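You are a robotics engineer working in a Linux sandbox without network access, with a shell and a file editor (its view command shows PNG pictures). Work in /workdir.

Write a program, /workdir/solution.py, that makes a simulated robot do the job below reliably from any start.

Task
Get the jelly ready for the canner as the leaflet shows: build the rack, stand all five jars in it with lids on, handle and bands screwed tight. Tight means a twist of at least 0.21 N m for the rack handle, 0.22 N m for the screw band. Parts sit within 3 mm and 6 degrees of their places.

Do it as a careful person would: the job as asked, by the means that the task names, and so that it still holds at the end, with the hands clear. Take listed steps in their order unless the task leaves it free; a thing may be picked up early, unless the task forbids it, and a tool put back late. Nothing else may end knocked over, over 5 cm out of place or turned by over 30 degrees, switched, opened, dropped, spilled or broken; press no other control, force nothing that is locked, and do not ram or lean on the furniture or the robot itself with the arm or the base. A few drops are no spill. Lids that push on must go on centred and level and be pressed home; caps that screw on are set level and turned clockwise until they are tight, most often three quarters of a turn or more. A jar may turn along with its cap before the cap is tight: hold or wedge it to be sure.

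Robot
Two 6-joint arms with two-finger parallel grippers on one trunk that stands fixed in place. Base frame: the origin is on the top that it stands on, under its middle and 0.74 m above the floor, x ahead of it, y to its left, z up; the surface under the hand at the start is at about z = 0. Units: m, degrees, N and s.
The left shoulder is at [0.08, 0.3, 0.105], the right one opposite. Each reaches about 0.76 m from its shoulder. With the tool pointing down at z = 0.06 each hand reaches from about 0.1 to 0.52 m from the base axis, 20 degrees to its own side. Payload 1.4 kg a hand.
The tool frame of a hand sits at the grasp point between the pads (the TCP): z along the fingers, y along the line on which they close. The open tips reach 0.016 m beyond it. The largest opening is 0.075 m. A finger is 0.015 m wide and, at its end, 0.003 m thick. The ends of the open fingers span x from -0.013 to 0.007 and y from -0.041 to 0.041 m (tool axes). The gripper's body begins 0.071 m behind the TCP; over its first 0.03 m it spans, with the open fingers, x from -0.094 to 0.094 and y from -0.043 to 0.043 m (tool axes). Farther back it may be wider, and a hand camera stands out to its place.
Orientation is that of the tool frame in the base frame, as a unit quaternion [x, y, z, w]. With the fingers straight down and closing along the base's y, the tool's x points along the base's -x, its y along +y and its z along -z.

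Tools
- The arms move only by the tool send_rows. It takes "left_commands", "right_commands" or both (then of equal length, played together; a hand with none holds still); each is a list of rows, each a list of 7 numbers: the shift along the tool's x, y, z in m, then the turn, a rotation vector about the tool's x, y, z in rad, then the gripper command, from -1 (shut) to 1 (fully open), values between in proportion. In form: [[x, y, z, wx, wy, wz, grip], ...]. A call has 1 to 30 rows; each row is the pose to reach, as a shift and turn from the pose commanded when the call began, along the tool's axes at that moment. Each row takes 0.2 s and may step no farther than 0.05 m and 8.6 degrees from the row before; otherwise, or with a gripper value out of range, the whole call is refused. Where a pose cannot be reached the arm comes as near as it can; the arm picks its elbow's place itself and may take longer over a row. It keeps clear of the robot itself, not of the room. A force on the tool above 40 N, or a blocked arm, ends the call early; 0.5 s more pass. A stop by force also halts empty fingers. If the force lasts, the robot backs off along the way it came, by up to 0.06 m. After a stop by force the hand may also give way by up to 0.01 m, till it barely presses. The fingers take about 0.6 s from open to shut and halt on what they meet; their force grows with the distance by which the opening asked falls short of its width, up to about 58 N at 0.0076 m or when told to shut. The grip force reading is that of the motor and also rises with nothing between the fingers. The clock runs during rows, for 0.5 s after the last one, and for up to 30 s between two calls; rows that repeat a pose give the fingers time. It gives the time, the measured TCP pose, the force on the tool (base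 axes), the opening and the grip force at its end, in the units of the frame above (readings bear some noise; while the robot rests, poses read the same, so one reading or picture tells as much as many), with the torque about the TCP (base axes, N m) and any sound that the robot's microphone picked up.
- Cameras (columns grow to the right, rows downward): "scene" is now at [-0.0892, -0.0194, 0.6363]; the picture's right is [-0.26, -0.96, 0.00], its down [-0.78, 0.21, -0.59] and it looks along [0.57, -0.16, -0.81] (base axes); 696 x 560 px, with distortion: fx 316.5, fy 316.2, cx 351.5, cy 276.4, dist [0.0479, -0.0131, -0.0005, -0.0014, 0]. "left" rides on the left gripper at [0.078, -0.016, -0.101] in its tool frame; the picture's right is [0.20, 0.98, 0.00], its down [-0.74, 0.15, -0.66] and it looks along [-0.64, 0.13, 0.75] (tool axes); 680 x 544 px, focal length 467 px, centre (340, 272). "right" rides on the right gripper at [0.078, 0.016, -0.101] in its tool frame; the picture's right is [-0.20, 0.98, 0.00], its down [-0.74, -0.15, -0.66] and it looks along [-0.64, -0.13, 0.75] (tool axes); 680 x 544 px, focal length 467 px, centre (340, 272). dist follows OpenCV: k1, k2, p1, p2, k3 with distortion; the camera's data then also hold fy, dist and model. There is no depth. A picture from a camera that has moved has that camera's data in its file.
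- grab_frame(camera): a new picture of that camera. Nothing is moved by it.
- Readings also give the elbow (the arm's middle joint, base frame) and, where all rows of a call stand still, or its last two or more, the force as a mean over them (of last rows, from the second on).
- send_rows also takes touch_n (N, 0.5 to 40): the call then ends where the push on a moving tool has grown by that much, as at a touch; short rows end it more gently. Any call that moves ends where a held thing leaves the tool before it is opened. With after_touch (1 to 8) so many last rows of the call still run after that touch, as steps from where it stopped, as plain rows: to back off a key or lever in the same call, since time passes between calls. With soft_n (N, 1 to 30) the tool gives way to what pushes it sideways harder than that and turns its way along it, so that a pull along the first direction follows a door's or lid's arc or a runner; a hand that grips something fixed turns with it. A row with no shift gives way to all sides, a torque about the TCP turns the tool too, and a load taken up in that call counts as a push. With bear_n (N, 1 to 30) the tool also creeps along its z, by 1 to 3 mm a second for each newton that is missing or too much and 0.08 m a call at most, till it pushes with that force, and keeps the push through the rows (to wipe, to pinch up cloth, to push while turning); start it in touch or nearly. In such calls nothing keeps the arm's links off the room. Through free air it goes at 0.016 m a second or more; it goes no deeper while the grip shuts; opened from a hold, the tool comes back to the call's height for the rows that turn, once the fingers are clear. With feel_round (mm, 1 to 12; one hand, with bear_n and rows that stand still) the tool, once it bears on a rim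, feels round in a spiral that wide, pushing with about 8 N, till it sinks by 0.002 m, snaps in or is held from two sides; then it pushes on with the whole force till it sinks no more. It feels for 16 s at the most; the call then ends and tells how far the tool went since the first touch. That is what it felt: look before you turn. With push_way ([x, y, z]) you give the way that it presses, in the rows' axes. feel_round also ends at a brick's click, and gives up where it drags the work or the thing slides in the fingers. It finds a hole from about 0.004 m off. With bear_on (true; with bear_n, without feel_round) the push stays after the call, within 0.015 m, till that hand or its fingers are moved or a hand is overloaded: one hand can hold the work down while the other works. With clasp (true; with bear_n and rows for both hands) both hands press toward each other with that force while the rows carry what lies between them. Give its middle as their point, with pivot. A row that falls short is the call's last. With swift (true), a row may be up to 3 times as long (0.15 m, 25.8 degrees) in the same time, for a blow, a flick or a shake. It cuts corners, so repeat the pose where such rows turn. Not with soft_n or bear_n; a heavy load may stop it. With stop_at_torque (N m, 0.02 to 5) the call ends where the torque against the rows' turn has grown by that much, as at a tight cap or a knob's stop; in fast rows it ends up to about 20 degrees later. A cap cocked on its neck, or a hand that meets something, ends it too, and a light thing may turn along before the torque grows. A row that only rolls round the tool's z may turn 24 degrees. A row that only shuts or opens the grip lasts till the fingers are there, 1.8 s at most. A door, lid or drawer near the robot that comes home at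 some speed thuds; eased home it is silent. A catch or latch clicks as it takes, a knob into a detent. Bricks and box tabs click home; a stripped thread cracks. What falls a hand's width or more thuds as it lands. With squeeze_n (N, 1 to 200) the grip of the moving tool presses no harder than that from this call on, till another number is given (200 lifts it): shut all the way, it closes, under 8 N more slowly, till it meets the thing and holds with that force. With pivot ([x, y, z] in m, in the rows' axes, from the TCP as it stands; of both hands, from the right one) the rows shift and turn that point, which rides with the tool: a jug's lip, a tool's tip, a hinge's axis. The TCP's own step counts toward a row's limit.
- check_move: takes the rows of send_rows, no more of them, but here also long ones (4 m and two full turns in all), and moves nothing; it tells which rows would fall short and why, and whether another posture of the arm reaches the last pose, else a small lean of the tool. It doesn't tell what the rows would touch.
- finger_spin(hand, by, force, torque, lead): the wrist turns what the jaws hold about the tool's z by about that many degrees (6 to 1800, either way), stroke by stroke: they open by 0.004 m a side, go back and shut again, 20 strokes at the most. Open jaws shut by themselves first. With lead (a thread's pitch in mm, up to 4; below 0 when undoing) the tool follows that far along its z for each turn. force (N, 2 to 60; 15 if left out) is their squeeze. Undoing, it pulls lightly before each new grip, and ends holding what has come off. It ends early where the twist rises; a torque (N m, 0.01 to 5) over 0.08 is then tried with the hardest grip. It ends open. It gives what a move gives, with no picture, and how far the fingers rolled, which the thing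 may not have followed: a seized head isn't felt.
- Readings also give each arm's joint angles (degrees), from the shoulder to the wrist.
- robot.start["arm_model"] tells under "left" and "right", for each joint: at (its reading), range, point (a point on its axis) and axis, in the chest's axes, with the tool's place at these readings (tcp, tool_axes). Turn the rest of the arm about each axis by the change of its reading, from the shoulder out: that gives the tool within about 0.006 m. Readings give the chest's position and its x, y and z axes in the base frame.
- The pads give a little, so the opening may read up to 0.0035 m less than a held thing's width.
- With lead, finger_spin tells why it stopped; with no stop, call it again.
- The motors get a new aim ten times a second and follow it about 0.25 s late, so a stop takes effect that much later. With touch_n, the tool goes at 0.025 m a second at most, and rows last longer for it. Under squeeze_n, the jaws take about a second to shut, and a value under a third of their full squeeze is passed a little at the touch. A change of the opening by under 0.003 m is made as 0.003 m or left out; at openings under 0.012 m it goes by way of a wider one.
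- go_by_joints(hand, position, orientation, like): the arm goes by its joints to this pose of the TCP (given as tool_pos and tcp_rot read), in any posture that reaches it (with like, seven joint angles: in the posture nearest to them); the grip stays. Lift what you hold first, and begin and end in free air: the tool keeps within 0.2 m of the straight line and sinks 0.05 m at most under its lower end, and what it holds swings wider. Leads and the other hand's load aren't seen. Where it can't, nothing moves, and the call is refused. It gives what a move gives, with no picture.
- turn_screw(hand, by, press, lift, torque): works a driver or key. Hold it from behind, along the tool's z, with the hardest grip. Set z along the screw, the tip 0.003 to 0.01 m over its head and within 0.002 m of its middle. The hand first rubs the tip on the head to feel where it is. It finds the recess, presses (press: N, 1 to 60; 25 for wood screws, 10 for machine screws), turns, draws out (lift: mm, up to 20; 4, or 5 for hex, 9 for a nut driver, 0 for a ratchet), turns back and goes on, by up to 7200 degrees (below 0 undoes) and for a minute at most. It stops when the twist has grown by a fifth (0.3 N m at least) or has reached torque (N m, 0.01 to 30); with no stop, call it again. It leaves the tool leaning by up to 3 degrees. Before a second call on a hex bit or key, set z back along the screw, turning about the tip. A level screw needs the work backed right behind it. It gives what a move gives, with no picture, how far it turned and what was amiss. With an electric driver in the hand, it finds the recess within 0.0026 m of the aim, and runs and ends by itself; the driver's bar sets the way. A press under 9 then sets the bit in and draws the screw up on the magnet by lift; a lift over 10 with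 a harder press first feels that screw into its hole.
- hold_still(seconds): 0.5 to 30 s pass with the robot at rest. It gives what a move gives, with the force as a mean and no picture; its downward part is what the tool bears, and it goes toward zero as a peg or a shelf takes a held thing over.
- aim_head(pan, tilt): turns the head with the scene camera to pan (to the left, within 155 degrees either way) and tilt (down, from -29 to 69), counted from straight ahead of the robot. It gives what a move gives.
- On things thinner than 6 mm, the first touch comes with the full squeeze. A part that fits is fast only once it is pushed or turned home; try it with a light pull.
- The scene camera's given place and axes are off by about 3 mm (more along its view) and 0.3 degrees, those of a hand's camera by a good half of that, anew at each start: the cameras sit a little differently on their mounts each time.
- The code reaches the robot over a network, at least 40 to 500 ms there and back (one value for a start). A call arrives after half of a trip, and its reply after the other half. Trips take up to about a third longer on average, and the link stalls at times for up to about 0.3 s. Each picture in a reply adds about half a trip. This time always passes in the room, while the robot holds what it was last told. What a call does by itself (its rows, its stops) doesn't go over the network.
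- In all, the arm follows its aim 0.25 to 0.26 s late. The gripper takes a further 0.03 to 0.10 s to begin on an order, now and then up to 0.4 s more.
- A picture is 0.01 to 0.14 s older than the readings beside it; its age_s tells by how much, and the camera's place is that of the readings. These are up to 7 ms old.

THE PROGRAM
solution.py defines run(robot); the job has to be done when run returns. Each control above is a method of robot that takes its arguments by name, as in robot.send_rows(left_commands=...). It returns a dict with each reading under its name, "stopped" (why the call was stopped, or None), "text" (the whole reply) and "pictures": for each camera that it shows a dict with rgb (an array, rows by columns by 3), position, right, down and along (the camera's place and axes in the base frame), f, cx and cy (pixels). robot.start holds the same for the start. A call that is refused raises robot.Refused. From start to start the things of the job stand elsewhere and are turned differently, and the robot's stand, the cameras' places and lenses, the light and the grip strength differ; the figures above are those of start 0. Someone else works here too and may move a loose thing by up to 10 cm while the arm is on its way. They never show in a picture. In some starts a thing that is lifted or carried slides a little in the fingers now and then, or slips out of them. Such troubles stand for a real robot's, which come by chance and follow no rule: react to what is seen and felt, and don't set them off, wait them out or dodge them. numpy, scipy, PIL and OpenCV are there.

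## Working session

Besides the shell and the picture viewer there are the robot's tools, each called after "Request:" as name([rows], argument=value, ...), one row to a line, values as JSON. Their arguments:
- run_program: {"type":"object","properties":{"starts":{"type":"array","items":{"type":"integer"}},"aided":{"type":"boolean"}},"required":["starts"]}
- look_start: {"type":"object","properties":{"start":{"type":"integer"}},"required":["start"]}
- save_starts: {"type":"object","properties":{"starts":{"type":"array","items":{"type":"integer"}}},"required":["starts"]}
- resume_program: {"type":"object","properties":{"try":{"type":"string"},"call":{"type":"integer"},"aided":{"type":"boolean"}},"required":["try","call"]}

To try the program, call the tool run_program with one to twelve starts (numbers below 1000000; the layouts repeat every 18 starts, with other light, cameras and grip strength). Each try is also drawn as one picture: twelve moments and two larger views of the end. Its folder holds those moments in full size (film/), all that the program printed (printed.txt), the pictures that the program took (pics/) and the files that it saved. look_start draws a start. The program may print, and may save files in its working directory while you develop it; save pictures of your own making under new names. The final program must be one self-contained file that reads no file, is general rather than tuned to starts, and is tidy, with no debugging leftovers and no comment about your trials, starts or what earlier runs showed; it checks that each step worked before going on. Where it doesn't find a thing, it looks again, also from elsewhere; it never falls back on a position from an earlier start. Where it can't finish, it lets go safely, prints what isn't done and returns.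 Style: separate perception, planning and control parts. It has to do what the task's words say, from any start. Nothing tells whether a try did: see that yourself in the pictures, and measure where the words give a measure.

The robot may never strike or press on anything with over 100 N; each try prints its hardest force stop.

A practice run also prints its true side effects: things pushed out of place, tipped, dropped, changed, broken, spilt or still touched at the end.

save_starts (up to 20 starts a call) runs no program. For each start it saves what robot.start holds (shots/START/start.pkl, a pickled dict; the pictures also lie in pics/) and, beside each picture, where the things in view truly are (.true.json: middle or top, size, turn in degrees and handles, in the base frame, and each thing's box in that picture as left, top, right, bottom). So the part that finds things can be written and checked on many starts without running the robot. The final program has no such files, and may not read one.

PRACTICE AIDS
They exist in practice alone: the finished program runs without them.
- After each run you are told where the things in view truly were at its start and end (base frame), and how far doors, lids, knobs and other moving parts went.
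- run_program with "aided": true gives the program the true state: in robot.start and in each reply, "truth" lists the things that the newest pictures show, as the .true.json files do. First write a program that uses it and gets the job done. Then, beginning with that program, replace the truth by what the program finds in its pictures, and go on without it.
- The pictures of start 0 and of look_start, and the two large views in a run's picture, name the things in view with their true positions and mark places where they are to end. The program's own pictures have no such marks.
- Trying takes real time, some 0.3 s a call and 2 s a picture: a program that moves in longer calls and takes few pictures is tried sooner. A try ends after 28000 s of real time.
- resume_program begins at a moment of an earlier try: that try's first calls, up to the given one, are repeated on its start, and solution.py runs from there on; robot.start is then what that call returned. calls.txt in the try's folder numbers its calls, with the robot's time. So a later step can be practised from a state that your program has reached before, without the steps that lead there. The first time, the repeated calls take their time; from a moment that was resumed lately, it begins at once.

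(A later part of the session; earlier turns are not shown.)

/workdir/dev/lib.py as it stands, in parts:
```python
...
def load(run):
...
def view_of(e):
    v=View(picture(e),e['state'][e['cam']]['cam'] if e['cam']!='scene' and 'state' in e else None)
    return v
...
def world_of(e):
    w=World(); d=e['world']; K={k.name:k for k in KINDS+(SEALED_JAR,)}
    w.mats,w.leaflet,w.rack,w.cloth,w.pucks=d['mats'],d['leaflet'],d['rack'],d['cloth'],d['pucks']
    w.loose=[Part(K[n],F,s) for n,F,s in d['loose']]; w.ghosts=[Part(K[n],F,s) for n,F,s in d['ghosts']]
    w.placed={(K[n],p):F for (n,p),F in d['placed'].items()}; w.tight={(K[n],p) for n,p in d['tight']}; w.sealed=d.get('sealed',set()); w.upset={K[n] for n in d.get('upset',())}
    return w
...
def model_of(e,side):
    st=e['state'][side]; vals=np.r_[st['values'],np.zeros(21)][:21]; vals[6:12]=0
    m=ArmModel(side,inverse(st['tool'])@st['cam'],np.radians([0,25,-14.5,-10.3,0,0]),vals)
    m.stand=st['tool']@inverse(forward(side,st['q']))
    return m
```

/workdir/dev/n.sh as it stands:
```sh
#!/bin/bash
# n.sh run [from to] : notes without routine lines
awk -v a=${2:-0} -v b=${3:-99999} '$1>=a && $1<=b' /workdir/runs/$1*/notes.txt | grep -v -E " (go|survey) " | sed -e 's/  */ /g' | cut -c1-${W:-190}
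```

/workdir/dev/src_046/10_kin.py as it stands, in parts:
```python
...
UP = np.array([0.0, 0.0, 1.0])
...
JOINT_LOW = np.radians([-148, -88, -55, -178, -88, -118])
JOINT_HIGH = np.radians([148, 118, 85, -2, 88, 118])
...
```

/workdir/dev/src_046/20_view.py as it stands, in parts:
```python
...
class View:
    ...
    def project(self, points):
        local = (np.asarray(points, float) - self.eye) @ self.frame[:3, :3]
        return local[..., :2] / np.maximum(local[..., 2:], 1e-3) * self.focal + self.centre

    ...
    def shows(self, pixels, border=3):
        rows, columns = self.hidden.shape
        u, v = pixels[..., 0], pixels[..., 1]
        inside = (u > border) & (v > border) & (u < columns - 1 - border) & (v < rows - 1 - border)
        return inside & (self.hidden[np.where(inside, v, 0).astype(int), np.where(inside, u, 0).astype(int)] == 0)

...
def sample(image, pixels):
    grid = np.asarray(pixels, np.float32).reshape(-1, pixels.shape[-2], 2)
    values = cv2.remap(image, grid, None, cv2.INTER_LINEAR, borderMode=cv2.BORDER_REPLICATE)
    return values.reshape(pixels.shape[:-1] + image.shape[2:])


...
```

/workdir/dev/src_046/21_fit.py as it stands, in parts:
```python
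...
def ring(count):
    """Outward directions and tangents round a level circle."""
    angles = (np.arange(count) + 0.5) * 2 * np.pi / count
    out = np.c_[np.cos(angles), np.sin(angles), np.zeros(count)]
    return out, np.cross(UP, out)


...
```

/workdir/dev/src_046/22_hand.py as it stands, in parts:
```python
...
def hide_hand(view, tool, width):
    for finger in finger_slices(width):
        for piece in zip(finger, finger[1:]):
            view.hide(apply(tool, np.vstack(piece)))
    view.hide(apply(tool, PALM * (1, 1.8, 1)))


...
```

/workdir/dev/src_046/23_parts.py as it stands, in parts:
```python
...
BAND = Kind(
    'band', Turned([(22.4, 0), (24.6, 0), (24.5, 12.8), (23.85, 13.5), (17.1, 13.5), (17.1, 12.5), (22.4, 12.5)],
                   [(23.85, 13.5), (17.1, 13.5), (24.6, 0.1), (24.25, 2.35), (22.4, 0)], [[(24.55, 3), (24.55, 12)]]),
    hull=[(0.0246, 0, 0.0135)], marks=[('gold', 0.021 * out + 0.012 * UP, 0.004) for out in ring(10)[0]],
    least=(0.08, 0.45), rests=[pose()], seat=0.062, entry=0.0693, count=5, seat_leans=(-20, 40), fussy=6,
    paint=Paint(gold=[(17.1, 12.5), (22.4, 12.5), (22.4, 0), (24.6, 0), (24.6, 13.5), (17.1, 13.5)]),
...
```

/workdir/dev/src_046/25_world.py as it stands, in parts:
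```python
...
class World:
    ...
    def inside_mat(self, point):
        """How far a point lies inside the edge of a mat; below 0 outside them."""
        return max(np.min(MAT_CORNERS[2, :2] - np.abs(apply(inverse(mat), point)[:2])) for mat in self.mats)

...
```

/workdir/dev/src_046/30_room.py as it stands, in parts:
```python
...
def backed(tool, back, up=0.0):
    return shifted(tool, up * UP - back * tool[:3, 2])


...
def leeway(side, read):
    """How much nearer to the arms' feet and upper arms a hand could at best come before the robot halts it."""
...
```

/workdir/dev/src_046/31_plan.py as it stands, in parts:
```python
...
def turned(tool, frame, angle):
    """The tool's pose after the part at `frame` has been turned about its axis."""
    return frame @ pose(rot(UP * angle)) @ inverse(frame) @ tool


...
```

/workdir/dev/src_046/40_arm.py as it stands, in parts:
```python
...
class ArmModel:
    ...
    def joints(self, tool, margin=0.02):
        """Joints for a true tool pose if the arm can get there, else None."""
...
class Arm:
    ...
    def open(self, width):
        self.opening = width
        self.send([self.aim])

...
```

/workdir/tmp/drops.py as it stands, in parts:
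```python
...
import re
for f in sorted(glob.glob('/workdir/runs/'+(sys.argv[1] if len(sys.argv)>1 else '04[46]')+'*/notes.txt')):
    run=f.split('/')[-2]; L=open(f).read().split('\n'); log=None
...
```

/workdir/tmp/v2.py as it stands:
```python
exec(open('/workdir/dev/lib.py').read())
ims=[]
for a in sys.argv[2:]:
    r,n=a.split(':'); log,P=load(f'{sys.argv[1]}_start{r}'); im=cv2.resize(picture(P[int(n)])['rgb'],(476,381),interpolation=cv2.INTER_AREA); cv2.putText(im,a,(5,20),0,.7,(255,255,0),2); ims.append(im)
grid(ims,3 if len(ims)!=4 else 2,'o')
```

```bash
cd /workdir && W=175 dev/n.sh 046_start134 880 1000 | grep -v "aim\|trim\|in hand\|rack fit" | cut -c1-150; W=175 dev/n.sh 046_start135 2440 3030 | grep -v "aim\|trim\|rack fit\|stroke\|wring\|survey" | cut -c1-150 | tail -45; python3 tmp/v2.py 046 134:111 134:129 134:144 130:96 130:338 129:45 135:354 134:339 135:330
```

```text
 886 #456 p97 locate jar fit=0.45 (476,652,8.9 t1) moved=(8.8 8.0 0.9|0.8 -1.0 -0.0) T[jel -4,+2 z8 y-90 t0]
 889 #458 p98 locate jar fit=0.79 (475,650,11.9 t0) moved=(-1.2 -1.7 3.0|0.1 -0.3 -0.0) T[jel -3,+3 z8 y-90 t0]
 895 #461 p98 shut width=42.10 miss=(-1.3 -0.6 -2.5|-0.3 0.3 -0.0) moved=(1.2 -0.2 4.2|0.4 -0.3 -0.0)
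 897 #462 p98 stopped stopped in row 4 (left hand): the held thing left the tool; the commanded pose is now the measured one force=[5.7 5.6 2.4] torqu
 899 #464 p98 SETBACK the left arm was stopped: stopped in row 4 (left hand): the held thing left the tool; the commanded pose is now the measured one
 928 #478 p104 fallen (162,120,28.9 t39) covers=[0.00 0.00 0.00 0.00 0.00 0.00 0.00 0.00 0.00 0.00 0.00 0.00] T[jel +204,+65 z6 y-161 t0]
 937 #480 p105 HOP jar left grip0 lean40 from (469,556,8.0 t0) to 3 (289,224,6.0 t0) cost 1.9 q[ 32 21 9 -70 2 2]
 947 #482 p106 locate jar fit=0.77 (475,564,11.9 t1) moved=(6.2 7.8 3.9|0.3 -0.5 -0.0) T[jel -3,+1 z8 y-90 t0]
 951 #484 p107 locate jar fit=0.72 (475,563,11.7 t0) moved=(0.2 -1.1 -0.1|0.2 -0.3 -0.0) T[jel -3,+3 z8 y-90 t0]
 959 #487 p107 shut width=42.50 miss=(-0.0 1.3 3.1|0.1 -0.3 0.3) moved=(-0.0 -0.0 -0.2|-0.0 0.0 -0.0)
 978 #495 p108 lowered sunk=8.80 off=[-0.58 1.40] T[jel -3,+2 z25 y-105 t3]
 981 #497 p108 slid above=0.21
 986 #501 p109 racked fit=0.61 moved=(-0.1 0.1 0.2|-0.0 0.2 0.0)
 986 #501 p109 SEATED jar place=3 off=(-0.1 0.1 0.2|-0.0 0.2 0.0) T[jel -3,+2 z6 y-104 t0] T[pla +52,+40 z0 y-91 t0]
 986 #502 p110 HOP jar left grip0 lean40 from (463,640,8.0 t0) to 2 (288,303,6.0 t0) cost 2.6 q[ 40 31 -5 -65 0 0]
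 995 #505 p111 locate jar fit=0.39 (470,647,11.2 t1) moved=(7.0 7.5 3.2|0.7 -0.7 -0.0) T[jel +1,+4 z8 y-90 t0]
 995 #505 p111 SETBACK the jar is not where it was take:2288 < install:2677 < attempt:2849
 2691 #1439 p302 racked fit=0.32 moved=(-3.3 5.3 -1.8|0.0 0.0 0.0)
 2693 #1441 p303 racked fit=0.20 moved=(-2.9 7.0 -1.1|0.0 0.0 0.0)
 2696 #1443 p304 racked fit=0.25 moved=(-2.7 5.7 1.6|0.1 0.0 0.0)
 2698 #1445 p305 racked fit=0.42 moved=(-3.3 6.7 2.6|-0.1 0.0 -0.0)
 2698 #1445 p305 SEATED band place=1 off=(7.0 -3.8 2.6|0.1 0.0 -0.0) T[ban +65,-15 z57 y-26 t0] T[jel -10,+15 z6 y-176 t0]
 2698 #1445 p305 SETBACK the band doesn't sit well check_seat:2705 < reach_for:2723 < run_down:2746 < attempt:2849
 2718 #1453 p308 HOP band right grip0 lean-20 from (240,-160,62.0 t0) to 1 (238,-146,62.0 t0) cost 10.7 q[ 13 -3 34 -24 -19 70]
 2749 #1455 p309 locate band fit=0.82 (235,-149,65.3 t0) moved=(-4.3 11.1 3.3|-0.2 0.3 0.0) T[ban +8,+75 z57 y4 t0]
 2752 #1457 p310 locate band fit=0.80 (237,-149,65.8 t0) moved=(1.5 0.2 0.5|-0.4 0.2 -0.0) T[ban +6,+75 z57 y4 t0]
 2756 #1459 p310 shut width=49.00 miss=(-0.5 1.5 -0.5|0.1 0.4 -0.1) moved=(0.4 0.1 -0.5|0.0 -0.1 -0.1)
 2768 #1463 p311 in hand band fit=0.69 moved=(0.4 0.4 -0.4|-0.1 -3.5 -0.0)
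 2768 #1463 p311 racked fit=0.29 moved=(2.6 -4.3 -0.3|-0.1 -0.1 0.0)
 2769 #1465 p312 in hand band fit=0.75 moved=(-0.9 -0.0 0.4|0.1 -3.4 0.0)
 2769 #1465 p312 racked fit=0.36 moved=(1.8 -9.1 -0.4|-0.0 -0.0 0.0)
 2771 #1467 p313 in hand band fit=0.74 moved=(-0.1 -0.0 0.1|0.1 0.1 0.1)
 2771 #1467 p313 racked fit=0.29 moved=(2.2 -5.8 -0.1|-0.2 0.0 0.0)
 2773 #1469 p314 in hand band fit=0.74 moved=(0.1 -0.0 -0.0|0.1 0.1 0.0)
 2773 #1469 p314 racked fit=0.34 moved=(1.5 -8.3 -0.5|-0.1 0.1 -0.0)
 2774 #1471 p315 in hand band fit=0.76 moved=(-0.6 0.1 0.3|-0.2 -1.6 -0.1)
 2774 #1471 p315 racked fit=0.35 moved=(0.6 -8.1 -0.2|-0.1 -0.1 0.0)
 2788 #1475 p315 ASTRAY by=[0.2 -2.2 -2.0 3.3 -9.6 0.5]
 2790 #1478 p316 in hand band fit=0.83 moved=(-0.5 -0.2 -0.8|0.0 -8.1 0.0)
 2801 #1481 p316 set down (327,-285,60.3 t23) T[ban +14,+140 z57 y-8 t0]
 2808 #1485 p317 HOP band right grip0 lean-10 from (295,-320,8.0 t0) to 1 (238,-146,62.0 t0) cost 4.3 q[ -6 16 22 -28 -1 4]
 2815 #1486 p317 ASTRAY by=[0.1 -0.8 0.2 5.3 0.5 -0.9]
 2817 #1489 p318 locate band fit=0.27 (279,-287,32.4 t90) moved=(-16.5 32.9 24.4|88.7 13.9 -1.7) T[ban +30,+114 z57 y-8 t0]
 2817 #1489 p318 SETBACK the band is not where it was take:2288 < install:2677 < attempt:2849
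 2833 #1494 p320 plate n=16 moved=(0.4 -1.2 -0.2|-0.2 -0.1 2.3)
 2847 #1506 p326 fallen (137,20,54.3 t105) covers=[0.00 0.00 0.00 0.00 0.00 0.00 0.00 0.00 0.00 0.00 0.00 0.00] T[ban +110,-90 z57 y4 t0]
 2858 #1509 p327 HOP band right grip0 lean-10 from (395,-343,8.0 t0) to 1 (239,-150,62.0 t0) cost 4.2 q[ 1 32 -1 -23 6 -39]
 2866 #1511 p328 locate band fit=0.09 (402,-318,9.1 t0) moved=(6.9 24.7 1.1|0.1 -0.0 0.0) T[ban -93,+138 z57 y-8 t0]
 2866 #1511 p328 SETBACK the band is not where it was take:2288 < install:2677 < attempt:2849
 2897 #1526 p334 fallen (146,-264,47.0 t93) covers=[0.00 0.00 0.00 0.00 0.00 0.00 0.00 0.00 0.00 0.00 0.00 0.00] T[ban +163,+77 z57 y-8 t0]
 2907 #1529 p335 HOP band right grip0 lean-10 from (394,-343,8.0 t0) to 1 (239,-150,62.0 t0) cost 5.4 q[ 1 32 -1 -23 6 -39]
 2915 #1531 p336 locate band fit=0.10 (401,-319,9.1 t0) moved=(6.3 24.9 1.1|0.2 -0.0 -0.0) T[ban -92,+139 z57 y-8 t0]
 2915 #1531 p336 SETBACK the band is not where it was take:2288 < install:2677 < attempt:2849
 2932 #1536 p338 plate n=16 moved=(0.4 -0.1 0.0|-0.2 -0.1 0.0)
 2947 #1548 p344 fallen (157,-240,42.0 t108) covers=[0.00 0.00 0.00 0.00 0.00 0.00 0.00 0.00 0.00 0.00 0.00 0.00] T[ban +158,+59 z57 y-8 t0]
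 2957 #1551 p345 HOP band right grip0 lean-10 from (395,-343,8.0 t0) to 1 (240,-150,62.0 t0) cost 6.6 q[ 1 32 -1 -23 6 -39]
 2971 #1553 p346 locate band fit=0.13 (393,-326,33.7 t90) moved=(-1.3 17.6 25.7|-77.6 46.0 -1.0) T[ban -88,+140 z57 y-8 t0]
 2971 #1553 p346 SETBACK the band is not where it was take:2288 < install:2677 < attempt:2849
 3000 #1567 p352 fallen (137,-288,19.4 t150) covers=[0.00 0.00 0.00 0.00 0.00 0.00 0.00 0.00 0.00 0.00 0.00 0.00] T[ban +170,+111 z57 y-8 t0]
 3010 #1570 p353 HOP band right grip0 lean20 from (395,-343,8.0 t0) to 1 (240,-150,62.0 t0) cost 7.7 q[ -7 9 28 -57 1 3]
 3023 #1572 p354 locate band fit=0.22 (395,-325,8.5 t1) moved=(0.1 18.1 0.5|-0.2 -0.7 -0.0) T[ban -86,+145 z57 y-8 t0]
 3023 #1572 p354 SETBACK the band is not where it was take:2288 < install:2677 < attempt:2849
```

View /workdir/tmp/o.png

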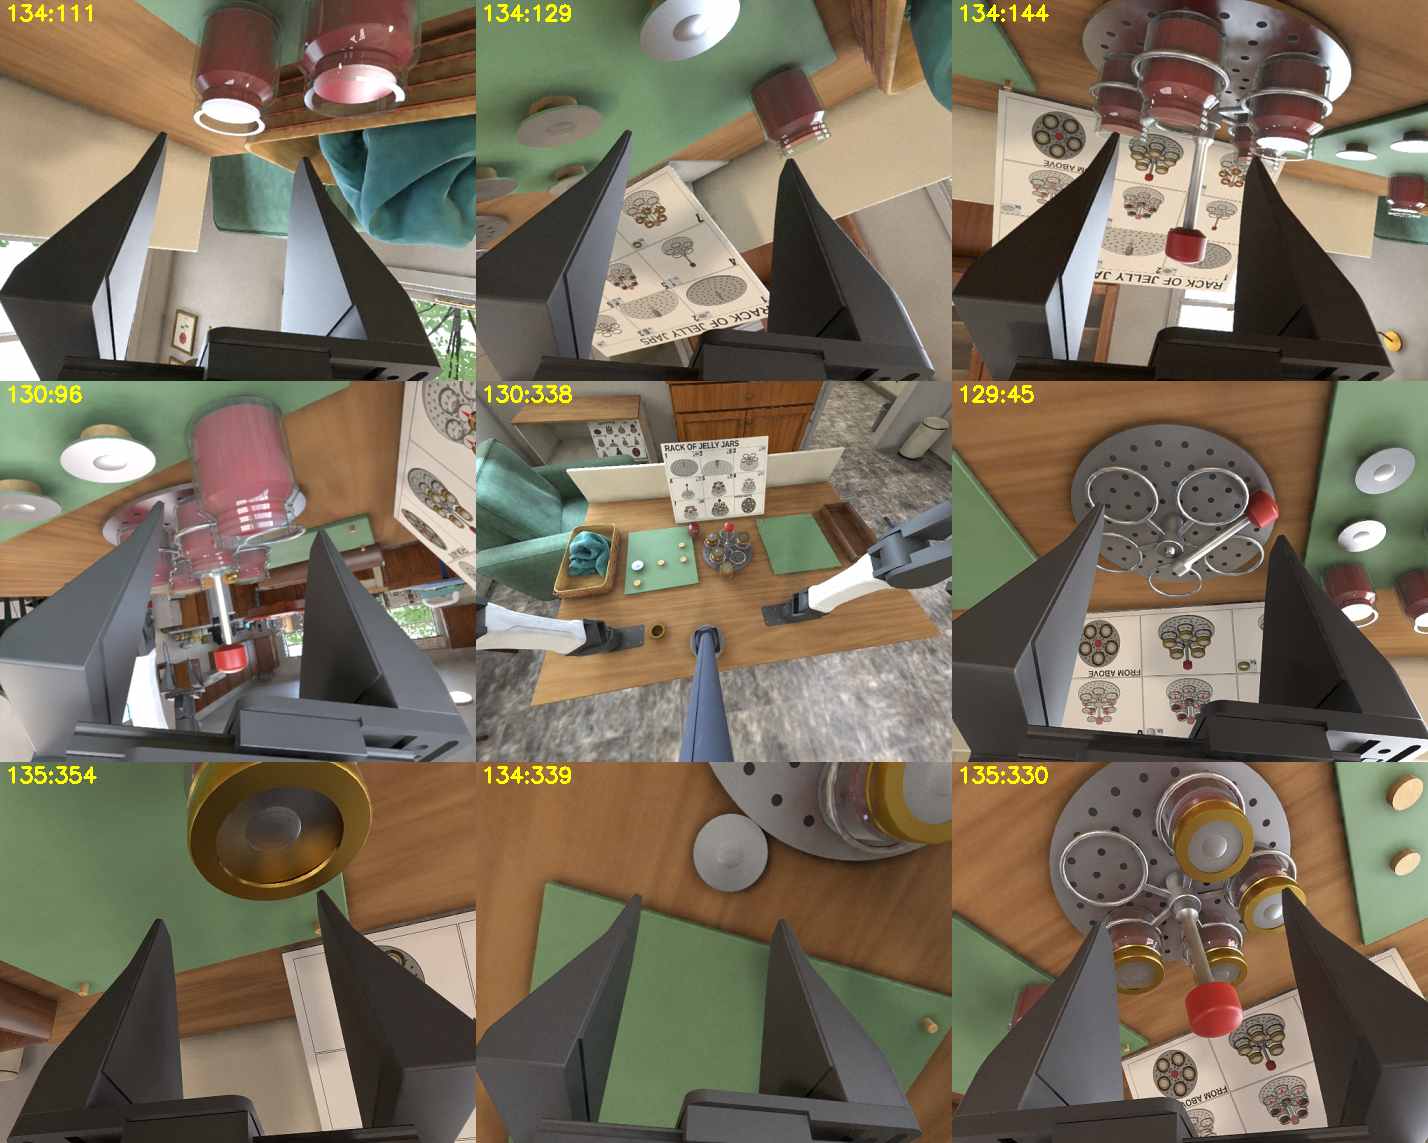

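```bash
cd /workdir && cat > tmp/a.py <<'E'
exec(open('/workdir/dev/lib.py').read())
def chroma(v):
    t=np.log(cv2.GaussianBlur(v.rgb.astype(np.float32),(0,0),0.6)+4); return t[...,[0,2]]-t[...,1:2]
for f in sorted(glob.glob('/workdir/runs/04[46]*')):
    run=f.split('/')[-1]; log,P=load(run); out=[]
    for cam in ('scene','left','right'):
        wood=[];plate=[];fing=[]
        for e in P[1:17]:
            if e['cam']!=cam: continue
            w=world_of(P[3]); v=view_of(e); c=chroma(v)
            if cam!='scene':
                hide_hand(v,e['state'][cam]['tool'],e['state'][cam]['width']); fing.append(np.median(c[cv2.erode(v.hidden,np.ones((25,25)))>0],0))
            for lst,pts in ((wood,np.vstack([ring(60)[0]*r for r in (.115,.125,.135)])),(plate,np.vstack([ring(60)[0]*r+.006*UP for r in (.038,.058,.078,.097)]))):
                pts=pts+w.rack[:3,3]*(1,1,0)
                if lst is wood: pts=np.array([p for p in pts if w.inside_mat(p)<-0.005])
                px=v.project(pts); ok=v.shows(px)
                if ok.sum()>20: lst.append(np.median(sample(c,px)[ok],0))
        if wood: out.append('%s w%s±%.2f p%s±%.2f %s'%(cam[0],np.mean(wood,0).round(2),np.std(wood,0).max(),np.mean(plate,0).round(2),np.std(plate,0).max(),'f%s±%.2f'%(np.mean(fing,0).round(2),np.std(fing,0).max()) if fing else ''))
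    print(run[9:],' | '.join(out))
E
python3 tmp/a.py
```

```text
112 s w[ 0.27 -0.42]±0.00 p[-0.   -0.06]±0.00  | l w[ 0.29 -0.41]±0.00 p[ 0.04 -0.05]±0.01 f[ 0.02 -0.02]±0.02 | r w[ 0.27 -0.41]±0.01 p[-0.01 -0.02]±0.03 f[ 0.02 -0.08]±0.02
113 s w[ 0.37 -0.47]±0.00 p[ 0.07 -0.06]±0.00  | l w[ 0.36 -0.47]±0.01 p[ 0.09 -0.08]±0.02 f[ 0.11 -0.09]±0.03 | r w[ 0.4  -0.49]±0.02 p[ 0.09 -0.06]±0.02 f[ 0.14 -0.12]±0.01
114 s w[ 0.3  -0.44]±0.00 p[ 0.05 -0.08]±0.00  | l w[ 0.3  -0.47]±0.00 p[ 0.05 -0.1 ]±0.01 f[ 0.05 -0.09]±0.01 | r w[ 0.31 -0.45]±0.01 p[ 0.03 -0.07]±0.02 f[ 0.05 -0.08]±0.01
115 s w[ 0.33 -0.47]±0.00 p[ 0.04 -0.07]±0.00  | l w[ 0.25 -0.39]±0.00 p[-0.03 -0.01]±0.01 f[-0.02 -0.01]±0.03 | r w[ 0.28 -0.43]±0.00 p[-0.03 -0.01]±0.03 f[ 0.02 -0.07]±0.03
116 s w[ 0.22 -0.37]±0.00 p[-0.1   0.05]±0.00  | l w[ 0.21 -0.36]±0.01 p[-0.07  0.02]±0.02 f[-0.03 -0.01]±0.03 | r w[ 0.19 -0.3 ]±0.05 p[-0.  0.]±0.01 f[-0.04 -0.01]±0.02
117 s w[ 0.22 -0.37]±0.00 p[-0.07  0.02]±0.00  | l w[ 0.22 -0.29]±0.16 p[ 0.03 -0.02]±0.00 f[ 0.03 -0.01]±0.01 | r w[ 0.34 -0.43]±0.00 p[ 0.04 -0.03]±0.02 f[ 0.08 -0.07]±0.02
118 s w[ 0.32 -0.44]±0.00 p[ 0.04 -0.06]±0.00  | l w[ 0.37 -0.45]±0.00 p[ 0.1  -0.07]±0.01 f[ 0.1  -0.07]±0.02 | r w[ 0.25 -0.39]±0.02 p[-0.04 -0.  ]±0.03 f[ 0.01 -0.06]±0.02
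119 s w[ 0.33 -0.44]±0.00 p[ 0.06 -0.06]±0.00  | l w[ 0.28 -0.38]±0.08 p[ 0.06 -0.06]±0.01 f[ 0.05 -0.04]±0.03 | r w[ 0.29 -0.37]±0.03 p[0.01 0.02]±0.02 f[ 0.08 -0.03]±0.02
120 s w[ 0.25 -0.4 ]±0.00 p[-0.06  0.02]±0.00  | l w[ 0.33 -0.46]±0.01 p[ 0.04 -0.05]±0.01 f[ 0.06 -0.06]±0.02 | r w[ 0.37 -0.45]±0.01 p[ 0.05 -0.03]±0.02 f[ 0.11 -0.08]±0.01
121 s w[ 0.29 -0.44]±0.00 p[-0.   -0.04]±0.00  | l w[ 0.27 -0.41]±0.01 p[-0.01 -0.02]±0.01 f[-0.01 -0.02]±0.03 | r w[ 0.29 -0.43]±0.01 p[-0.03 -0.01]±0.03 f[ 0.03 -0.08]±0.02
123 s w[ 0.34 -0.38]±0.00 p[0.04 0.02]±0.00  | l w[ 0.28 -0.38]±0.01 p[-0.  0.]±0.01 f[ 0.02 -0.01]±0.04 | r w[ 0.26 -0.37]±0.01 p[-0.05  0.04]±0.01 f[-0.01 -0.01]±0.02
127 s w[ 0.32 -0.47]±0.00 p[-0.01 -0.02]±0.00  | l w[ 0.37 -0.51]±0.01 p[ 0.11 -0.13]±0.03 f[ 0.14 -0.15]±0.03 | r w[ 0.35 -0.46]±0.01 p[ 0.01 -0.01]±0.01 f[ 0.11 -0.11]±0.01
128 s w[ 0.27 -0.38]±0.00 p[0.01 0.  ]±0.00  | l w[ 0.25 -0.39]±0.01 p[ 0.02 -0.03]±0.01 f[ 0.01 -0.01]±0.02 | r w[ 0.3 -0.4]±0.01 p[ 0.03 -0.02]±0.02 f[ 0.07 -0.06]±0.02
129 s w[ 0.32 -0.4 ]±0.00 p[ 0.03 -0.01]±0.00  | l w[ 0.33 -0.43]±0.01 p[ 0.06 -0.06]±0.02 f[ 0.06 -0.05]±0.02 | r w[ 0.22 -0.27]±0.16 p[ 0.03 -0.03]±0.01 f[ 0.04 -0.03]±0.01
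130 s w[ 0.28 -0.39]±0.00 p[-0.01 -0.01]±0.00  | l w[ 0.3  -0.39]±0.00 p[ 0.05 -0.03]±0.01 f[ 0.04 -0.02]±0.02 | r w[ 0.29 -0.38]±0.01 p[-0.01  0.02]±0.02 f[ 0.05 -0.04]±0.02
131 s w[ 0.29 -0.44]±0.00 p[-0.02 -0.03]±0.00  | l w[ 0.3  -0.46]±0.01 p[ 0.03 -0.09]±0.02 f[ 0.05 -0.1 ]±0.04 | r w[ 0.31 -0.45]±0.08 p[-0.01 -0.04]±0.02 f[ 0.08 -0.14]±0.01
132 s w[ 0.31 -0.44]±0.00 p[ 0.04 -0.08]±0.00  | l w[ 0.23 -0.41]±0.01 p[-0.04 -0.03]±0.02 f[-0.05 -0.01]±0.03 | r w[ 0.32 -0.47]±0.01 p[ 0.03 -0.08]±0.02 f[ 0.06 -0.12]±0.02
133 s w[ 0.33 -0.53]±0.00 p[ 0.04 -0.12]±0.00  | l w[ 0.35 -0.54]±0.00 p[ 0.08 -0.14]±0.01 f[ 0.08 -0.13]±0.01 | r w[ 0.34 -0.51]±0.01 p[ 0.03 -0.08]±0.03 f[ 0.07 -0.13]±0.03
134 s w[ 0.29 -0.43]±0.00 p[-0.03 -0.  ]±0.00  | l w[ 0.33 -0.45]±0.01 p[ 0.04 -0.05]±0.03 f[ 0.08 -0.08]±0.02 | r w[ 0.26 -0.4 ]±0.00 p[-0.07  0.04]±0.01 f[-0.01 -0.05]±0.01
135 s w[ 0.3  -0.44]±0.00 p[ 0.03 -0.05]±0.00  | l w[ 0.28 -0.39]±0.12 p[ 0.06 -0.07]±0.01 f[ 0.06 -0.07]±0.02 | r w[ 0.33 -0.42]±0.00 p[ 0.04 -0.02]±0.02 f[ 0.1  -0.07]±0.02
136 s w[ 0.38 -0.53]±0.00 p[ 0.11 -0.15]±0.00  | l w[ 0.43 -0.55]±0.01 p[ 0.18 -0.2 ]±0.01 f[ 0.16 -0.16]±0.02
137 s w[ 0.32 -0.45]±0.00 p[ 0.04 -0.06]±0.00  | l w[ 0.23 -0.34]±0.14 p[ 0.07 -0.09]±0.01 f[ 0.07 -0.08]±0.02 | r w[ 0.27 -0.37]±0.10 p[ 0.03 -0.03]±0.02 f[ 0.08 -0.07]±0.02
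138 s w[ 0.26 -0.4 ]±0.00 p[-0.04 -0.01]±0.00  | l w[ 0.31 -0.43]±0.00 p[ 0.03 -0.06]±0.01 f[ 0.03 -0.05]±0.03 | r w[ 0.31 -0.41]±0.01 p[ 0.   -0.02]±0.01 f[ 0.04 -0.05]±0.02
139 s w[ 0.33 -0.48]±0.00 p[ 0.01 -0.04]±0.00  | l w[ 0.3  -0.47]±0.01 p[ 0.02 -0.07]±0.01 f[ 0.02 -0.08]±0.02 | r w[ 0.32 -0.46]±0.02 p[ 0.   -0.02]±0.02 f[ 0.09 -0.12]±0.03
```

```bash
cd /workdir && W=175 dev/n.sh 046_start135 2590 2692 | grep -v "aim\|trim" | cut -c1-165 | tail -32; W=175 dev/n.sh 046_start130 3005 3070 | cut -c1-165; cat dev/src/30_room.py
```

```text
 2598 #1388 p291 locate band fit=0.73 (128,-393,1.5 t1) moved=(-2.7 0.4 1.5|0.5 0.6 0.0) T[ban +188,+195 z57 y-25 t0]
 2599 #1390 p292 locate band fit=0.77 (129,-395,1.1 t0) moved=(0.7 -1.6 -0.3|0.2 0.2 -0.0) T[ban +187,+197 z57 y-25 t0]
 2605 #1393 p292 shut width=48.10 miss=(-0.1 -0.5 0.4|-0.0 0.0 -0.4) moved=(0.1 0.1 -0.1|0.0 -0.1 0.1)
 2613 #1397 p293 in hand band fit=0.77 moved=(0.3 0.2 0.6|-0.5 0.2 -0.1)
 2613 #1397 p293 racked fit=0.72 moved=(2.2 -0.9 -0.1|0.0 -0.4 0.0)
 2613 #1397 p293 lid fit=0.80 moved=(-0.1 -0.1 -0.2|0.3 0.1 -0.0) T[lid -2,-3 z66 y-111 t0] T[jel -3,-3 z6 y-168 t0]
 2613 #1397 p293 racked fit=0.81 moved=(1.8 -1.4 -0.0|0.1 -0.2 -0.0)
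 2613 #1397 p293 beneath off=(0.2 0.7 -0.9|-0.2 -0.0 0.0)
 2624 #1402 p293 lowered sunk=4.42 off=[1.18 -0.12] T[ban +5,+74 z57 y6 t0]
 2627 #1405 p294 in hand band fit=0.73 moved=(0.2 0.0 -0.5|-0.1 1.0 -0.0)
 2627 #1405 p294 tilted on foot=[0.9 -1.0 -5.1] T[ban +5,+74 z57 y6 t0]
 2631 #1409 p295 racked fit=0.74 moved=(0.1 0.5 1.8|-0.1 -0.0 0.0)
 2631 #1409 p295 SEATED band place=1 off=(0.3 -0.5 1.8|0.1 0.1 0.0) T[ban +4,+75 z57 y6 t0] T[jel -2,-3 z6 y-169 t0]
 2631 #1409 p295 TURNING right deg=60.00 q=[29.2 -26.9 47.5 -46.4 -15.8 -29.3]
 2639 #1412 p296 racked fit=0.74 moved=(0.2 -1.3 1.1|0.2 -0.0 -0.0)
 2641 #1414 p297 racked fit=0.75 moved=(-0.1 0.5 0.3|0.2 -0.0 0.0)
 2644 #1416 p297 shut width=47.60 miss=(-0.4 -0.3 -1.2|0.0 -0.1 -0.2) moved=(0.2 -0.5 -2.1|-0.3 0.5 -0.0)
 2645 #1417 p297 stroke deg=56.25 z=63.39 twist=0.11 force=[0.7 -1.7 8.7] T[ban +4,+76 z57 y6 t0] T[pla +54,+34 z0 y-93 t0]
 2651 #1421 p298 racked fit=0.70 moved=(-1.1 5.0 0.3|0.2 0.1 0.0)
 2657 #1423 p298 SETBACK the hand doesn't get to the band close_on:2262 < stroke:2494 < run_down:2749 < attempt:2849
 2672 #1428 p298 ASTRAY by=[2.3 -0.7 -0.5 -1.1 2.6 1.0]
 2674 #1430 p298 TURNING right deg=60.00 q=[29.2 -26.9 47.5 -46.4 -15.8 -29.3]
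 2683 #1433 p299 racked fit=0.25 moved=(-3.0 6.1 2.9|-0.1 0.1 -0.0)
 2685 #1435 p300 racked fit=0.25 moved=(-3.0 6.7 2.6|-0.1 0.0 -0.0)
 2687 #1437 p301 racked fit=0.29 moved=(-2.3 5.5 0.6|0.0 -0.0 0.0)
 2691 #1439 p302 racked fit=0.32 moved=(-3.3 5.3 -1.8|0.0 0.0 0.0)
 3011 #1423 p330 stopped stopped in row 8 (right hand): the held thing left the tool; the commanded pose is now the measured one force=[0.7 0.4 -2.3] torque=[0.11 -0
 3013 #1425 p330 SETBACK the right arm was stopped: stopped in row 8 (right hand): the held thing left the tool; the commanded pose is now the measured one send:2056
 3049 #1443 p337 fallen (153,-183,38.0 t28) covers=[0.00 0.00 0.00 0.00 0.00 0.00 0.00 0.00 0.00 0.00 0.00 0.00 0.00 0.00] T[jel +77,+93 z-2 y145 t11]
 3062 #1446 p338 SETBACK no sealed jar is within reach install:2673 < attempt:2849
# ---------------------------------------------------------------------------
# Planning: free space and routes through it
# ---------------------------------------------------------------------------

def box_points(low, high, step=0.009):
    """Points on the faces of a box."""
    ticks = [np.linspace(a, b, int(abs(b - a) / step) + 2) for a, b in zip(low, high)]
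    points = np.stack(np.meshgrid(*ticks), -1).reshape(-1, 3)
    return points[np.any((points == low) | (points == high), axis=1)]


def tube_points(a, b, radius, step=0.02):
    """Points on the wall of a tube from a to b."""
    middles, ways = along_line(a, b, int(np.linalg.norm(np.subtract(b, a)) / step) + 2)
    across = np.linalg.svd(ways[:1])[2][1:]
    return (middles[:, None] + radius * ring(10)[0][:, :2] @ across).reshape(-1, 3)


@cache
def hand_points(side, width):
    """Points on the hand's skin, in tool axes."""
    pieces = [box_points(PALM.min(0), PALM.max(0), 0.012),
              apply(camera_mount(side), box_points((-0.0115, -0.0115, -0.023), (0.0115, 0.0115, 0))),
              tube_points((0.08, 0, -0.11), (-0.02, 0, -0.114), 0.007, 0.012),
              tube_points((-0.044, 0, -0.086), (-0.044, 0, -0.2), 0.031), tube_points((-0.08, 0, -0.086), (-0.08, 0, -0.11), 0.018)]
    for z in np.linspace(0.0155, -0.066, 16):
        low, high, thick = (np.interp(-z, -FINGER_LEVELS[:, 0], FINGER_LEVELS[:, k]) for k in (1, 2, 3))
        for y in (width / 2, width / 2 + thick):
            line = np.linspace((low, y, z), (high, y, z), int((high - low) / 0.008) + 2)
            pieces += [line, line * (1, -1, 1)]
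    return np.vstack(pieces)


COLUMN = tube_points((0, 0, 0), (0, 0, 0.14), 0.055)
UPPER_ARM = tube_points((0.02, 0, 0.09), (0.02, 0, 0.39), 0.05)
FOREARM = np.vstack([tube_points((0.06, 0, 0.425), (0.28, 0, 0.429), 0.04),
                     tube_points((0.02, -0.05, 0.369), (0.02, 0.05, 0.369), 0.05)])
WRIST = np.vstack([tube_points((0.24, 0, 0.355), (0.37, 0, 0.355), 0.034),
                   tube_points((0.265, -0.045, 0.429), (0.265, 0.045, 0.429), 0.036)])


LEEWAYS = np.array([0.025, 0.018, 0.011, 0])    # that count like the margins of a room
CHANCE = np.random.default_rng(0)
LEVERS = np.array([0.35, 0.35, 0.3, 0.22, 0.2, 0.1])    # m that the hand moves for a radian of each joint
REACH_MARKS = np.array([(0, 0, 0.02), (0.1, 0, -0.1), (-0.1, 0.05, -0.06), (-0.1, -0.05, -0.06)])


def travel(a, b):
    """How far the hand's outermost corners move from one pose to another."""
    return np.linalg.norm(apply(a, REACH_MARKS) - apply(b, REACH_MARKS), axis=1).max()


def backed(tool, back, up=0.0):
    return shifted(tool, up * UP - back * tool[:3, 2])


@cache
def palm_points(side):
    """Points on the hand behind its fingers, in tool axes."""
    points = hand_points(side, 0.056)
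    return points[points[:, 2] < -0.045][::2]


def box_distance(points, low, high):
    return np.linalg.norm(points - np.clip(points, low, high), axis=1).min()


def leeway(side, read):
    """How much nearer to the arms' feet and upper arms a hand could at best come before the robot halts it."""
    links = link_frames(side, read)
    points = np.vstack([apply(links[5] @ pose(TOOL_DOWN, HOME_TCP), palm_points(side)), apply(links[3], WRIST)])
    uppers = apply(inverse(links[1]), points) - (0.02, 0, 0), points - BASES[opposite(side)]
    return min(*(box_distance(upper, (0, 0, 0.1), (0, 0, 0.37)) - 0.045 for upper in uppers),
               *(box_distance(points - base, (0, -0.05, 0), (0, 0.05, 0.07)) - 0.052 for base in BASES.values()))


class Room:
    """The height of whatever stands on each spot of the table, with everything grown by several margins."""

    MARGINS = (0.014, 0.008, 0.003, 0.0)
    CELL = 0.002
    CORNER = np.array([-0.5, -0.9])
    SHAPE = np.array([900, 650])

    def __init__(self, columns, bodies=None):
        """A column is a ground outline, a radius round that and a height. Bodies are points on the other arm."""
        self.bodies = None if bodies is None else cKDTree(bodies)
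        self.tops = np.empty((len(self.MARGINS), *self.SHAPE), np.float32)
        for top, margin in zip(self.tops, self.MARGINS):
            top[:] = 0.3 * margin
            for outline, radius, height in sorted(columns, key=lambda column: column[2]):
                cells = np.round((np.reshape(outline, (-1, 3))[:, :2] - self.CORNER) / self.CELL * 8).astype(np.int32)
                level = height + margin * (1 if height > 0.02 else 0.3)
                cv2.fillConvexPoly(top, cells, level, shift=3)
                cv2.polylines(top, [cells[np.r_[:len(cells), 0]]], False, level,
                              max(1, round(2 * (radius + margin) / self.CELL)), shift=3)

    def cells(self, points):
        cells = ((points[..., :2] - self.CORNER) / self.CELL + 0.5).astype(int)
        return np.clip(cells[..., 1], 0, self.SHAPE[0] - 1), np.clip(cells[..., 0], 0, self.SHAPE[1] - 1)

    def crowding(self, points):
        """How many of the margins these points break."""
        rows, columns = self.cells(points)
        broken = int(np.sum(np.any(points[:, 2] <= self.tops[:, rows, columns], axis=1)))
        if self.bodies is not None and broken < len(self.MARGINS):
            nearest = self.bodies.query(points[::2], distance_upper_bound=0.03)[0].min()
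            broken = max(broken, int(np.sum(nearest < np.add(self.MARGINS, 0.008))))
        return broken


class Mover:
    """An arm with a certain opening and cargo (a part in tool axes), for asking where it may be."""

    def __init__(self, model, width, cargo=None, looking=False):
        """If it is looking, the line from its camera to the fingers has to be free, too."""
        self.model, self.side, self.cargo = model, model.side, cargo
        self.points = hand_points(self.side, round(width, 3))
        if looking:
            self.points = np.vstack([self.points, np.linspace(model.mount[:3, 3], (0, 0, 0.03), 21)[1:13]])
        if cargo:
            self.points = np.vstack([self.points, hull_points(cargo.kind, cargo.frame)])

    def body(self, tool, q):
        links = self.model.links(q)
        return np.vstack([apply(tool, self.points), apply(links[2], FOREARM), apply(links[3], WRIST)])

    def crowding(self, tool, room, margin=0.03):
        """How many of the room's margins the arm breaks in this pose, and its joints; infinitely many out of reach."""
        if (q := self.model.joints(tool, margin)) is None:
            return np.inf, None
        broken = room.crowding(self.body(tool, q))
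        if broken < len(room.MARGINS) and min(distance(tool[:3, 3], base) for base in BASES.values()) < 0.28:
            broken = max(broken, int(np.sum(leeway(self.side, q - self.model.offset) < LEEWAYS)))
        return broken, q

    def cleared(self, tool, room):
        """This pose, or the first one above it that is free if the arm seems to touch something there."""
        poses = (backed(tool, 0, rise) for rise in np.arange(0, 0.06, 0.01))
        return next((raised for raised in poses if self.crowding(raised, room, -0.1)[0] < len(room.MARGINS)), tool)

    def route(self, start, goal, room):
        """A free way between two poses, as wide of things as may be: the joints at its corners, or None."""
        out = self.cleared(start, room)
        ends = [(end, *self.crowding(end, room, -0.1)) for end in (out, goal)]
        if any(q is None for _, _, q in ends):
            return None
        lowest = min(start[2, 3], goal[2, 3], 0.08) - 0.012
        steepest = self.cargo and max(map(self.tilt, (start, goal)))

        def fits(q):
            tool = self.model.tool(q)
            if tool[2, 3] < lowest or self.cargo and self.tilt(tool) > steepest + sway * self.cargo.kind.tilt:
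                return False
            crowding, solved = self.crowding(tool, room, -0.1)
            allowed = max(usual, *(min(tight, 3) - int(travel(tool, end) / 0.03) for end, tight, _ in ends))
            return crowding <= allowed and abs(solved[0] - q[0]) < 0.01 and self.wrist_radius(tool) > 0.04

        limits = JOINT_LOW + self.model.offset + 0.05, JOINT_HIGH + self.model.offset - 0.05
        for usual, sway, tries in ((0, 1, 200), (0, 2.5, 200), (1, 2.5, 250), (2, 3, 1200)):
            if corners := find_way(ends[0][2], ends[1][2], limits, fits, tries):
                rise = [self.crowding(start, room, -0.1)[1]] if out[2, 3] > start[2, 3] else []
                return rise + straighten(corners, fits)
        return None

    def tilt(self, tool):
        return np.arccos(np.clip((tool @ self.cargo.frame)[2, 2], -1, 1))

    def wrist_radius(self, tool):
        return distance(apply(tool, WRIST_CENTRE), BASES[self.side])


def span(a, b):
    """About how far the hand moves between two joint positions."""
    return np.linalg.norm((b - a) * LEVERS, axis=-1)


def steps(a, b):
    return np.linspace(a, b, int(span(a, b) / 0.008) + 2)[1:]


def is_free(a, b, fits):
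    path = steps(a, b)
    return all(fits(path[k]) for k in sorted(range(len(path) - 1), key=lambda k: -(k + 1 & ~k)))


def find_way(start, goal, limits, fits, tries):
    """Grows a tree of free straight moves from either end, toward random aims and each other, till they meet."""
    if is_free(start, goal, fits):
        return [start, goal]
    trees = [[start]], [[goal]]
    for count in range(tries):
        aim = np.clip(start + (goal - start) * CHANCE.uniform(-0.2, 1.2, 6) + CHANCE.normal(0, 0.3, 6), *limits)
        chains = {}
        for end in (count % 2, 1 - count % 2):
            chain = trees[end][span(np.array([chain[-1] for chain in trees[end]]), aim).argmin()]
            if reached := list(itertools.takewhile(fits, steps(chain[-1], aim))):
                trees[end].extend(chain + [q] for q in reached[::-4])
                chain = chain + reached[-1:]
            chains[end], aim = chain, chain[-1]
        if span(chains[0][-1], chains[1][-1]) < 1e-6:
            return chains[0] + chains[1][-2::-1]
    return None


def straighten(corners, fits):
    """Shortens a way by going, from either end in turn, straight to the farthest point that can be reached."""
    for _ in range(4 if len(corners) > 2 else 0):
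        points = [corners[0], *itertools.chain(*(steps(a, b)[::-3][::-1] for a, b in zip(corners, corners[1:])))]
        reached = [0]
        while (here := reached[-1]) < len(points) - 1:
            farther = range(len(points) - 1, here + 1, -1)
            reached.append(next((k for k in farther if is_free(points[here], points[k], fits)), here + 1))
        corners = [points[k] for k in reached[::-1]]
    return corners
```

```bash
cd /workdir && cat > tmp/a.py <<'E'
exec(open('/workdir/dev/lib.py').read())
log,P=load('046_start135')
for n in (296,297,298,299):
    st=P[n]['state']['right']; print(n,np.degrees(st['q']).round(1),(st['tool'][:3,3]*1e3).round(),st['width'],'leeway %.1f'%(1e3*leeway('right',st['q']-st['values'][:6])), [ (t['centre'],t['yaw']) for t in P[n]['truth'] if 'plate' in t['name']])
e=P[297]; w=world_of(e); m=model_of(e,'right'); F=w.rack@w.placed[BAND,1]; st=e['state']['right']
t0=backed(st['tool'],-0.01)
for a in range(0,70,10):
    q=m.joints(turned(t0,F,-np.radians(a)),-.1); print(a,np.degrees(q).round(),'%.1f'%(1e3*leeway('right',q-m.offset)))
print(np.degrees(JOINT_LOW),np.degrees(JOINT_HIGH))
E
python3 tmp/a.py; sed -n '1412,1432p' runs/046_start135/calls.txt | cut -c1-200; grep -h "ASTRAY" runs/04[46]*/notes.txt | wc -l; grep "doesn't get to\|out of the\|no free way" runs/04[46]*/notes.txt | sed 's/runs\///; s/notes.txt//' | cut -c1-150
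```

```text
296 [ 24.4 -26.8  43.  -40.  -18.4 -34. ] [ 235. -182.   98.] 0.0612 leeway 36.5 [([0.297, -0.134, 0.026], -93.0)]
297 [ 25.6 -25.5  45.2 -44.1 -17.5 -32.4] [ 239. -177.   86.] 0.0612 leeway 33.6 [([0.297, -0.134, 0.026], -93.0)]
298 [ 19.4 -14.1  37.4 -30.4 -28.2 -72. ] [ 244. -185.   81.] 0.0597 leeway 96.1 [([0.296, -0.131, 0.026], -93.0)]
299 [ 24.8 -27.3  43.1 -39.9 -18.1 -33.3] [ 233. -181.   99.] 0.0597 leeway 35.0 [([0.291, -0.117, 0.026], -94.0)]
0 [ 26. -24.  47. -47. -17. -32.] 32.6
10 [ 29. -26.  48. -49. -12. -20.] 16.9
20 [ 31. -27.  49. -50.  -5.  -9.] 12.3
30 [ 34. -28.  49. -51.   1.   2.] 11.4
40 [ 37. -27.  48. -50.   7.  13.] 21.0
50 [ 40. -26.  47. -48.  13.  24.] 27.8
60 [ 42. -24.  46. -46.  18.  36.] 43.6
[-148.  -88.  -55. -178.  -88. -118.] [148. 118.  85.  -2.  88. 118.]
1412 2639.3 s grab_frame
1413 2640.6 s send_rows
1414 2640.7 s grab_frame
1415 2642.2 s send_rows
1416 2643.8 s send_rows
1417 2645.3 s send_rows
1418 2647.2 s send_rows
1419 2648.1 s send_rows
1420 2651.0 s send_rows
1421 2651.2 s grab_frame
1422 2653.8 s send_rows
1423 2656.7 s send_rows
1424 2658.6 s send_rows
1425 2660.4 s send_rows
1426 2661.9 s send_rows
1427 2668.6 s send_rows
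1428 2672.1 s send_rows
1429 2673.0 s go_by_joints
1430 2674.4 s send_rows
1431 2681.6 s send_rows
1432 2682.9 s send_rows
6
044_start112/: 1908 #1009 p209 SETBACK the hand doesn't get to the band close_on:2158 < seize:2170 < take:2196 < install:2567 < attempt:2739
044_start114/:  190 #90 p40 SETBACK the right arm finds no free way go:2130 < take:2194 < install:2567 < attempt:2739
044_start114/:  787 #429 p106 SETBACK the left arm finds no free way go:2130 < take:2194 < install:2567 < attempt:2739
044_start115/: 1105 #555 p128 SETBACK a pose is out of the right arm's reach pass_through:1992 < move:2000 < lift:2209 < install:2568 < attempt:2739
044_start115/: 1178 #592 p137 SETBACK a pose is out of the right arm's reach pass_through:1992 < move:2000 < lift:2209 < install:2568 < attempt:2739
044_start117/:  799 #403 p92 SETBACK the left arm finds no free way go:2130 < take:2194 < install:2567 < attempt:2739
044_start118/:  861 #504 p109 SETBACK a pose is out of the right arm's reach pass_through:1992 < move:2000 < lift:2209 < install:2568 < attempt:2739
044_start118/: 2064 #1291 p254 SETBACK the hand doesn't get to the band close_on:2158 < seize:2170 < take:2196 < install:2567 < attempt:2739
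046_start132/:  108 #46 p20 SETBACK the right arm finds no free way go:2234 < take:2298 < install:2677 < attempt:2849
046_start132/:  888 #493 p109 SETBACK the left arm finds no free way go:2234 < take:2298 < install:2677 < attempt:2849
046_start132/:  915 #503 p112 SETBACK a pose is out of the left arm's reach pass_through:2096 < move:2104 < lift:2314 < install:2678 < attempt:2849
046_start132/: 3069 #1666 p394 SETBACK the hand doesn't get to the band close_on:2262 < seize:2274 < take:2300 < install:2677 < attempt:2849
046_start135/:  885 #452 p98 SETBACK the left arm finds no free way go:2234 < take:2298 < install:2677 < attempt:2849
046_start135/: 2657 #1423 p298 SETBACK the hand doesn't get to the band close_on:2262 < stroke:2494 < run_down:2749 < attempt:2849
046_start139/: 1267 #720 p170 SETBACK the left arm finds no free way go:2234 < take:2298 < install:2677 < attempt:2849
```

```bash
cd /workdir && python3 tmp/v2.py 046 130:331 130:332 130:333 130:334 130:335 130:336; cat > tmp/a.py <<'E'
exec(open('/workdir/dev/lib.py').read())
log,P=load('046_start130')
for n in (331,337,338): w=world_of(P[n]); print([(p.kind.name,(p.middle*1e3).round(),p.upright) for p in w.loose], [(k.name,p) for k,p in w.placed])
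E
python3 tmp/a.py
```

```text
[('jar', array([459.,   6.,  39.]), np.True_), ('band', array([ 67., 158.,   7.]), np.True_), ('lid', array([325., 235.,  20.]), np.True_)] [('spacer', 0), ('divider', 0), ('handle', 0), ('sealed jar', 0), ('sealed jar', 2), ('sealed jar', 4)]
[('jar', array([459.,   6.,  39.]), np.True_), ('band', array([ 67., 158.,   7.]), np.True_), ('lid', array([325., 235.,  20.]), np.True_)] [('spacer', 0), ('divider', 0), ('handle', 0), ('sealed jar', 0), ('sealed jar', 2), ('sealed jar', 4)]
[('jar', array([459.,   6.,  39.]), np.True_), ('band', array([ 67., 158.,   7.]), np.True_), ('lid', array([325., 235.,  20.]), np.True_)] [('spacer', 0), ('divider', 0), ('handle', 0), ('sealed jar', 0), ('sealed jar', 2), ('sealed jar', 4)]
```

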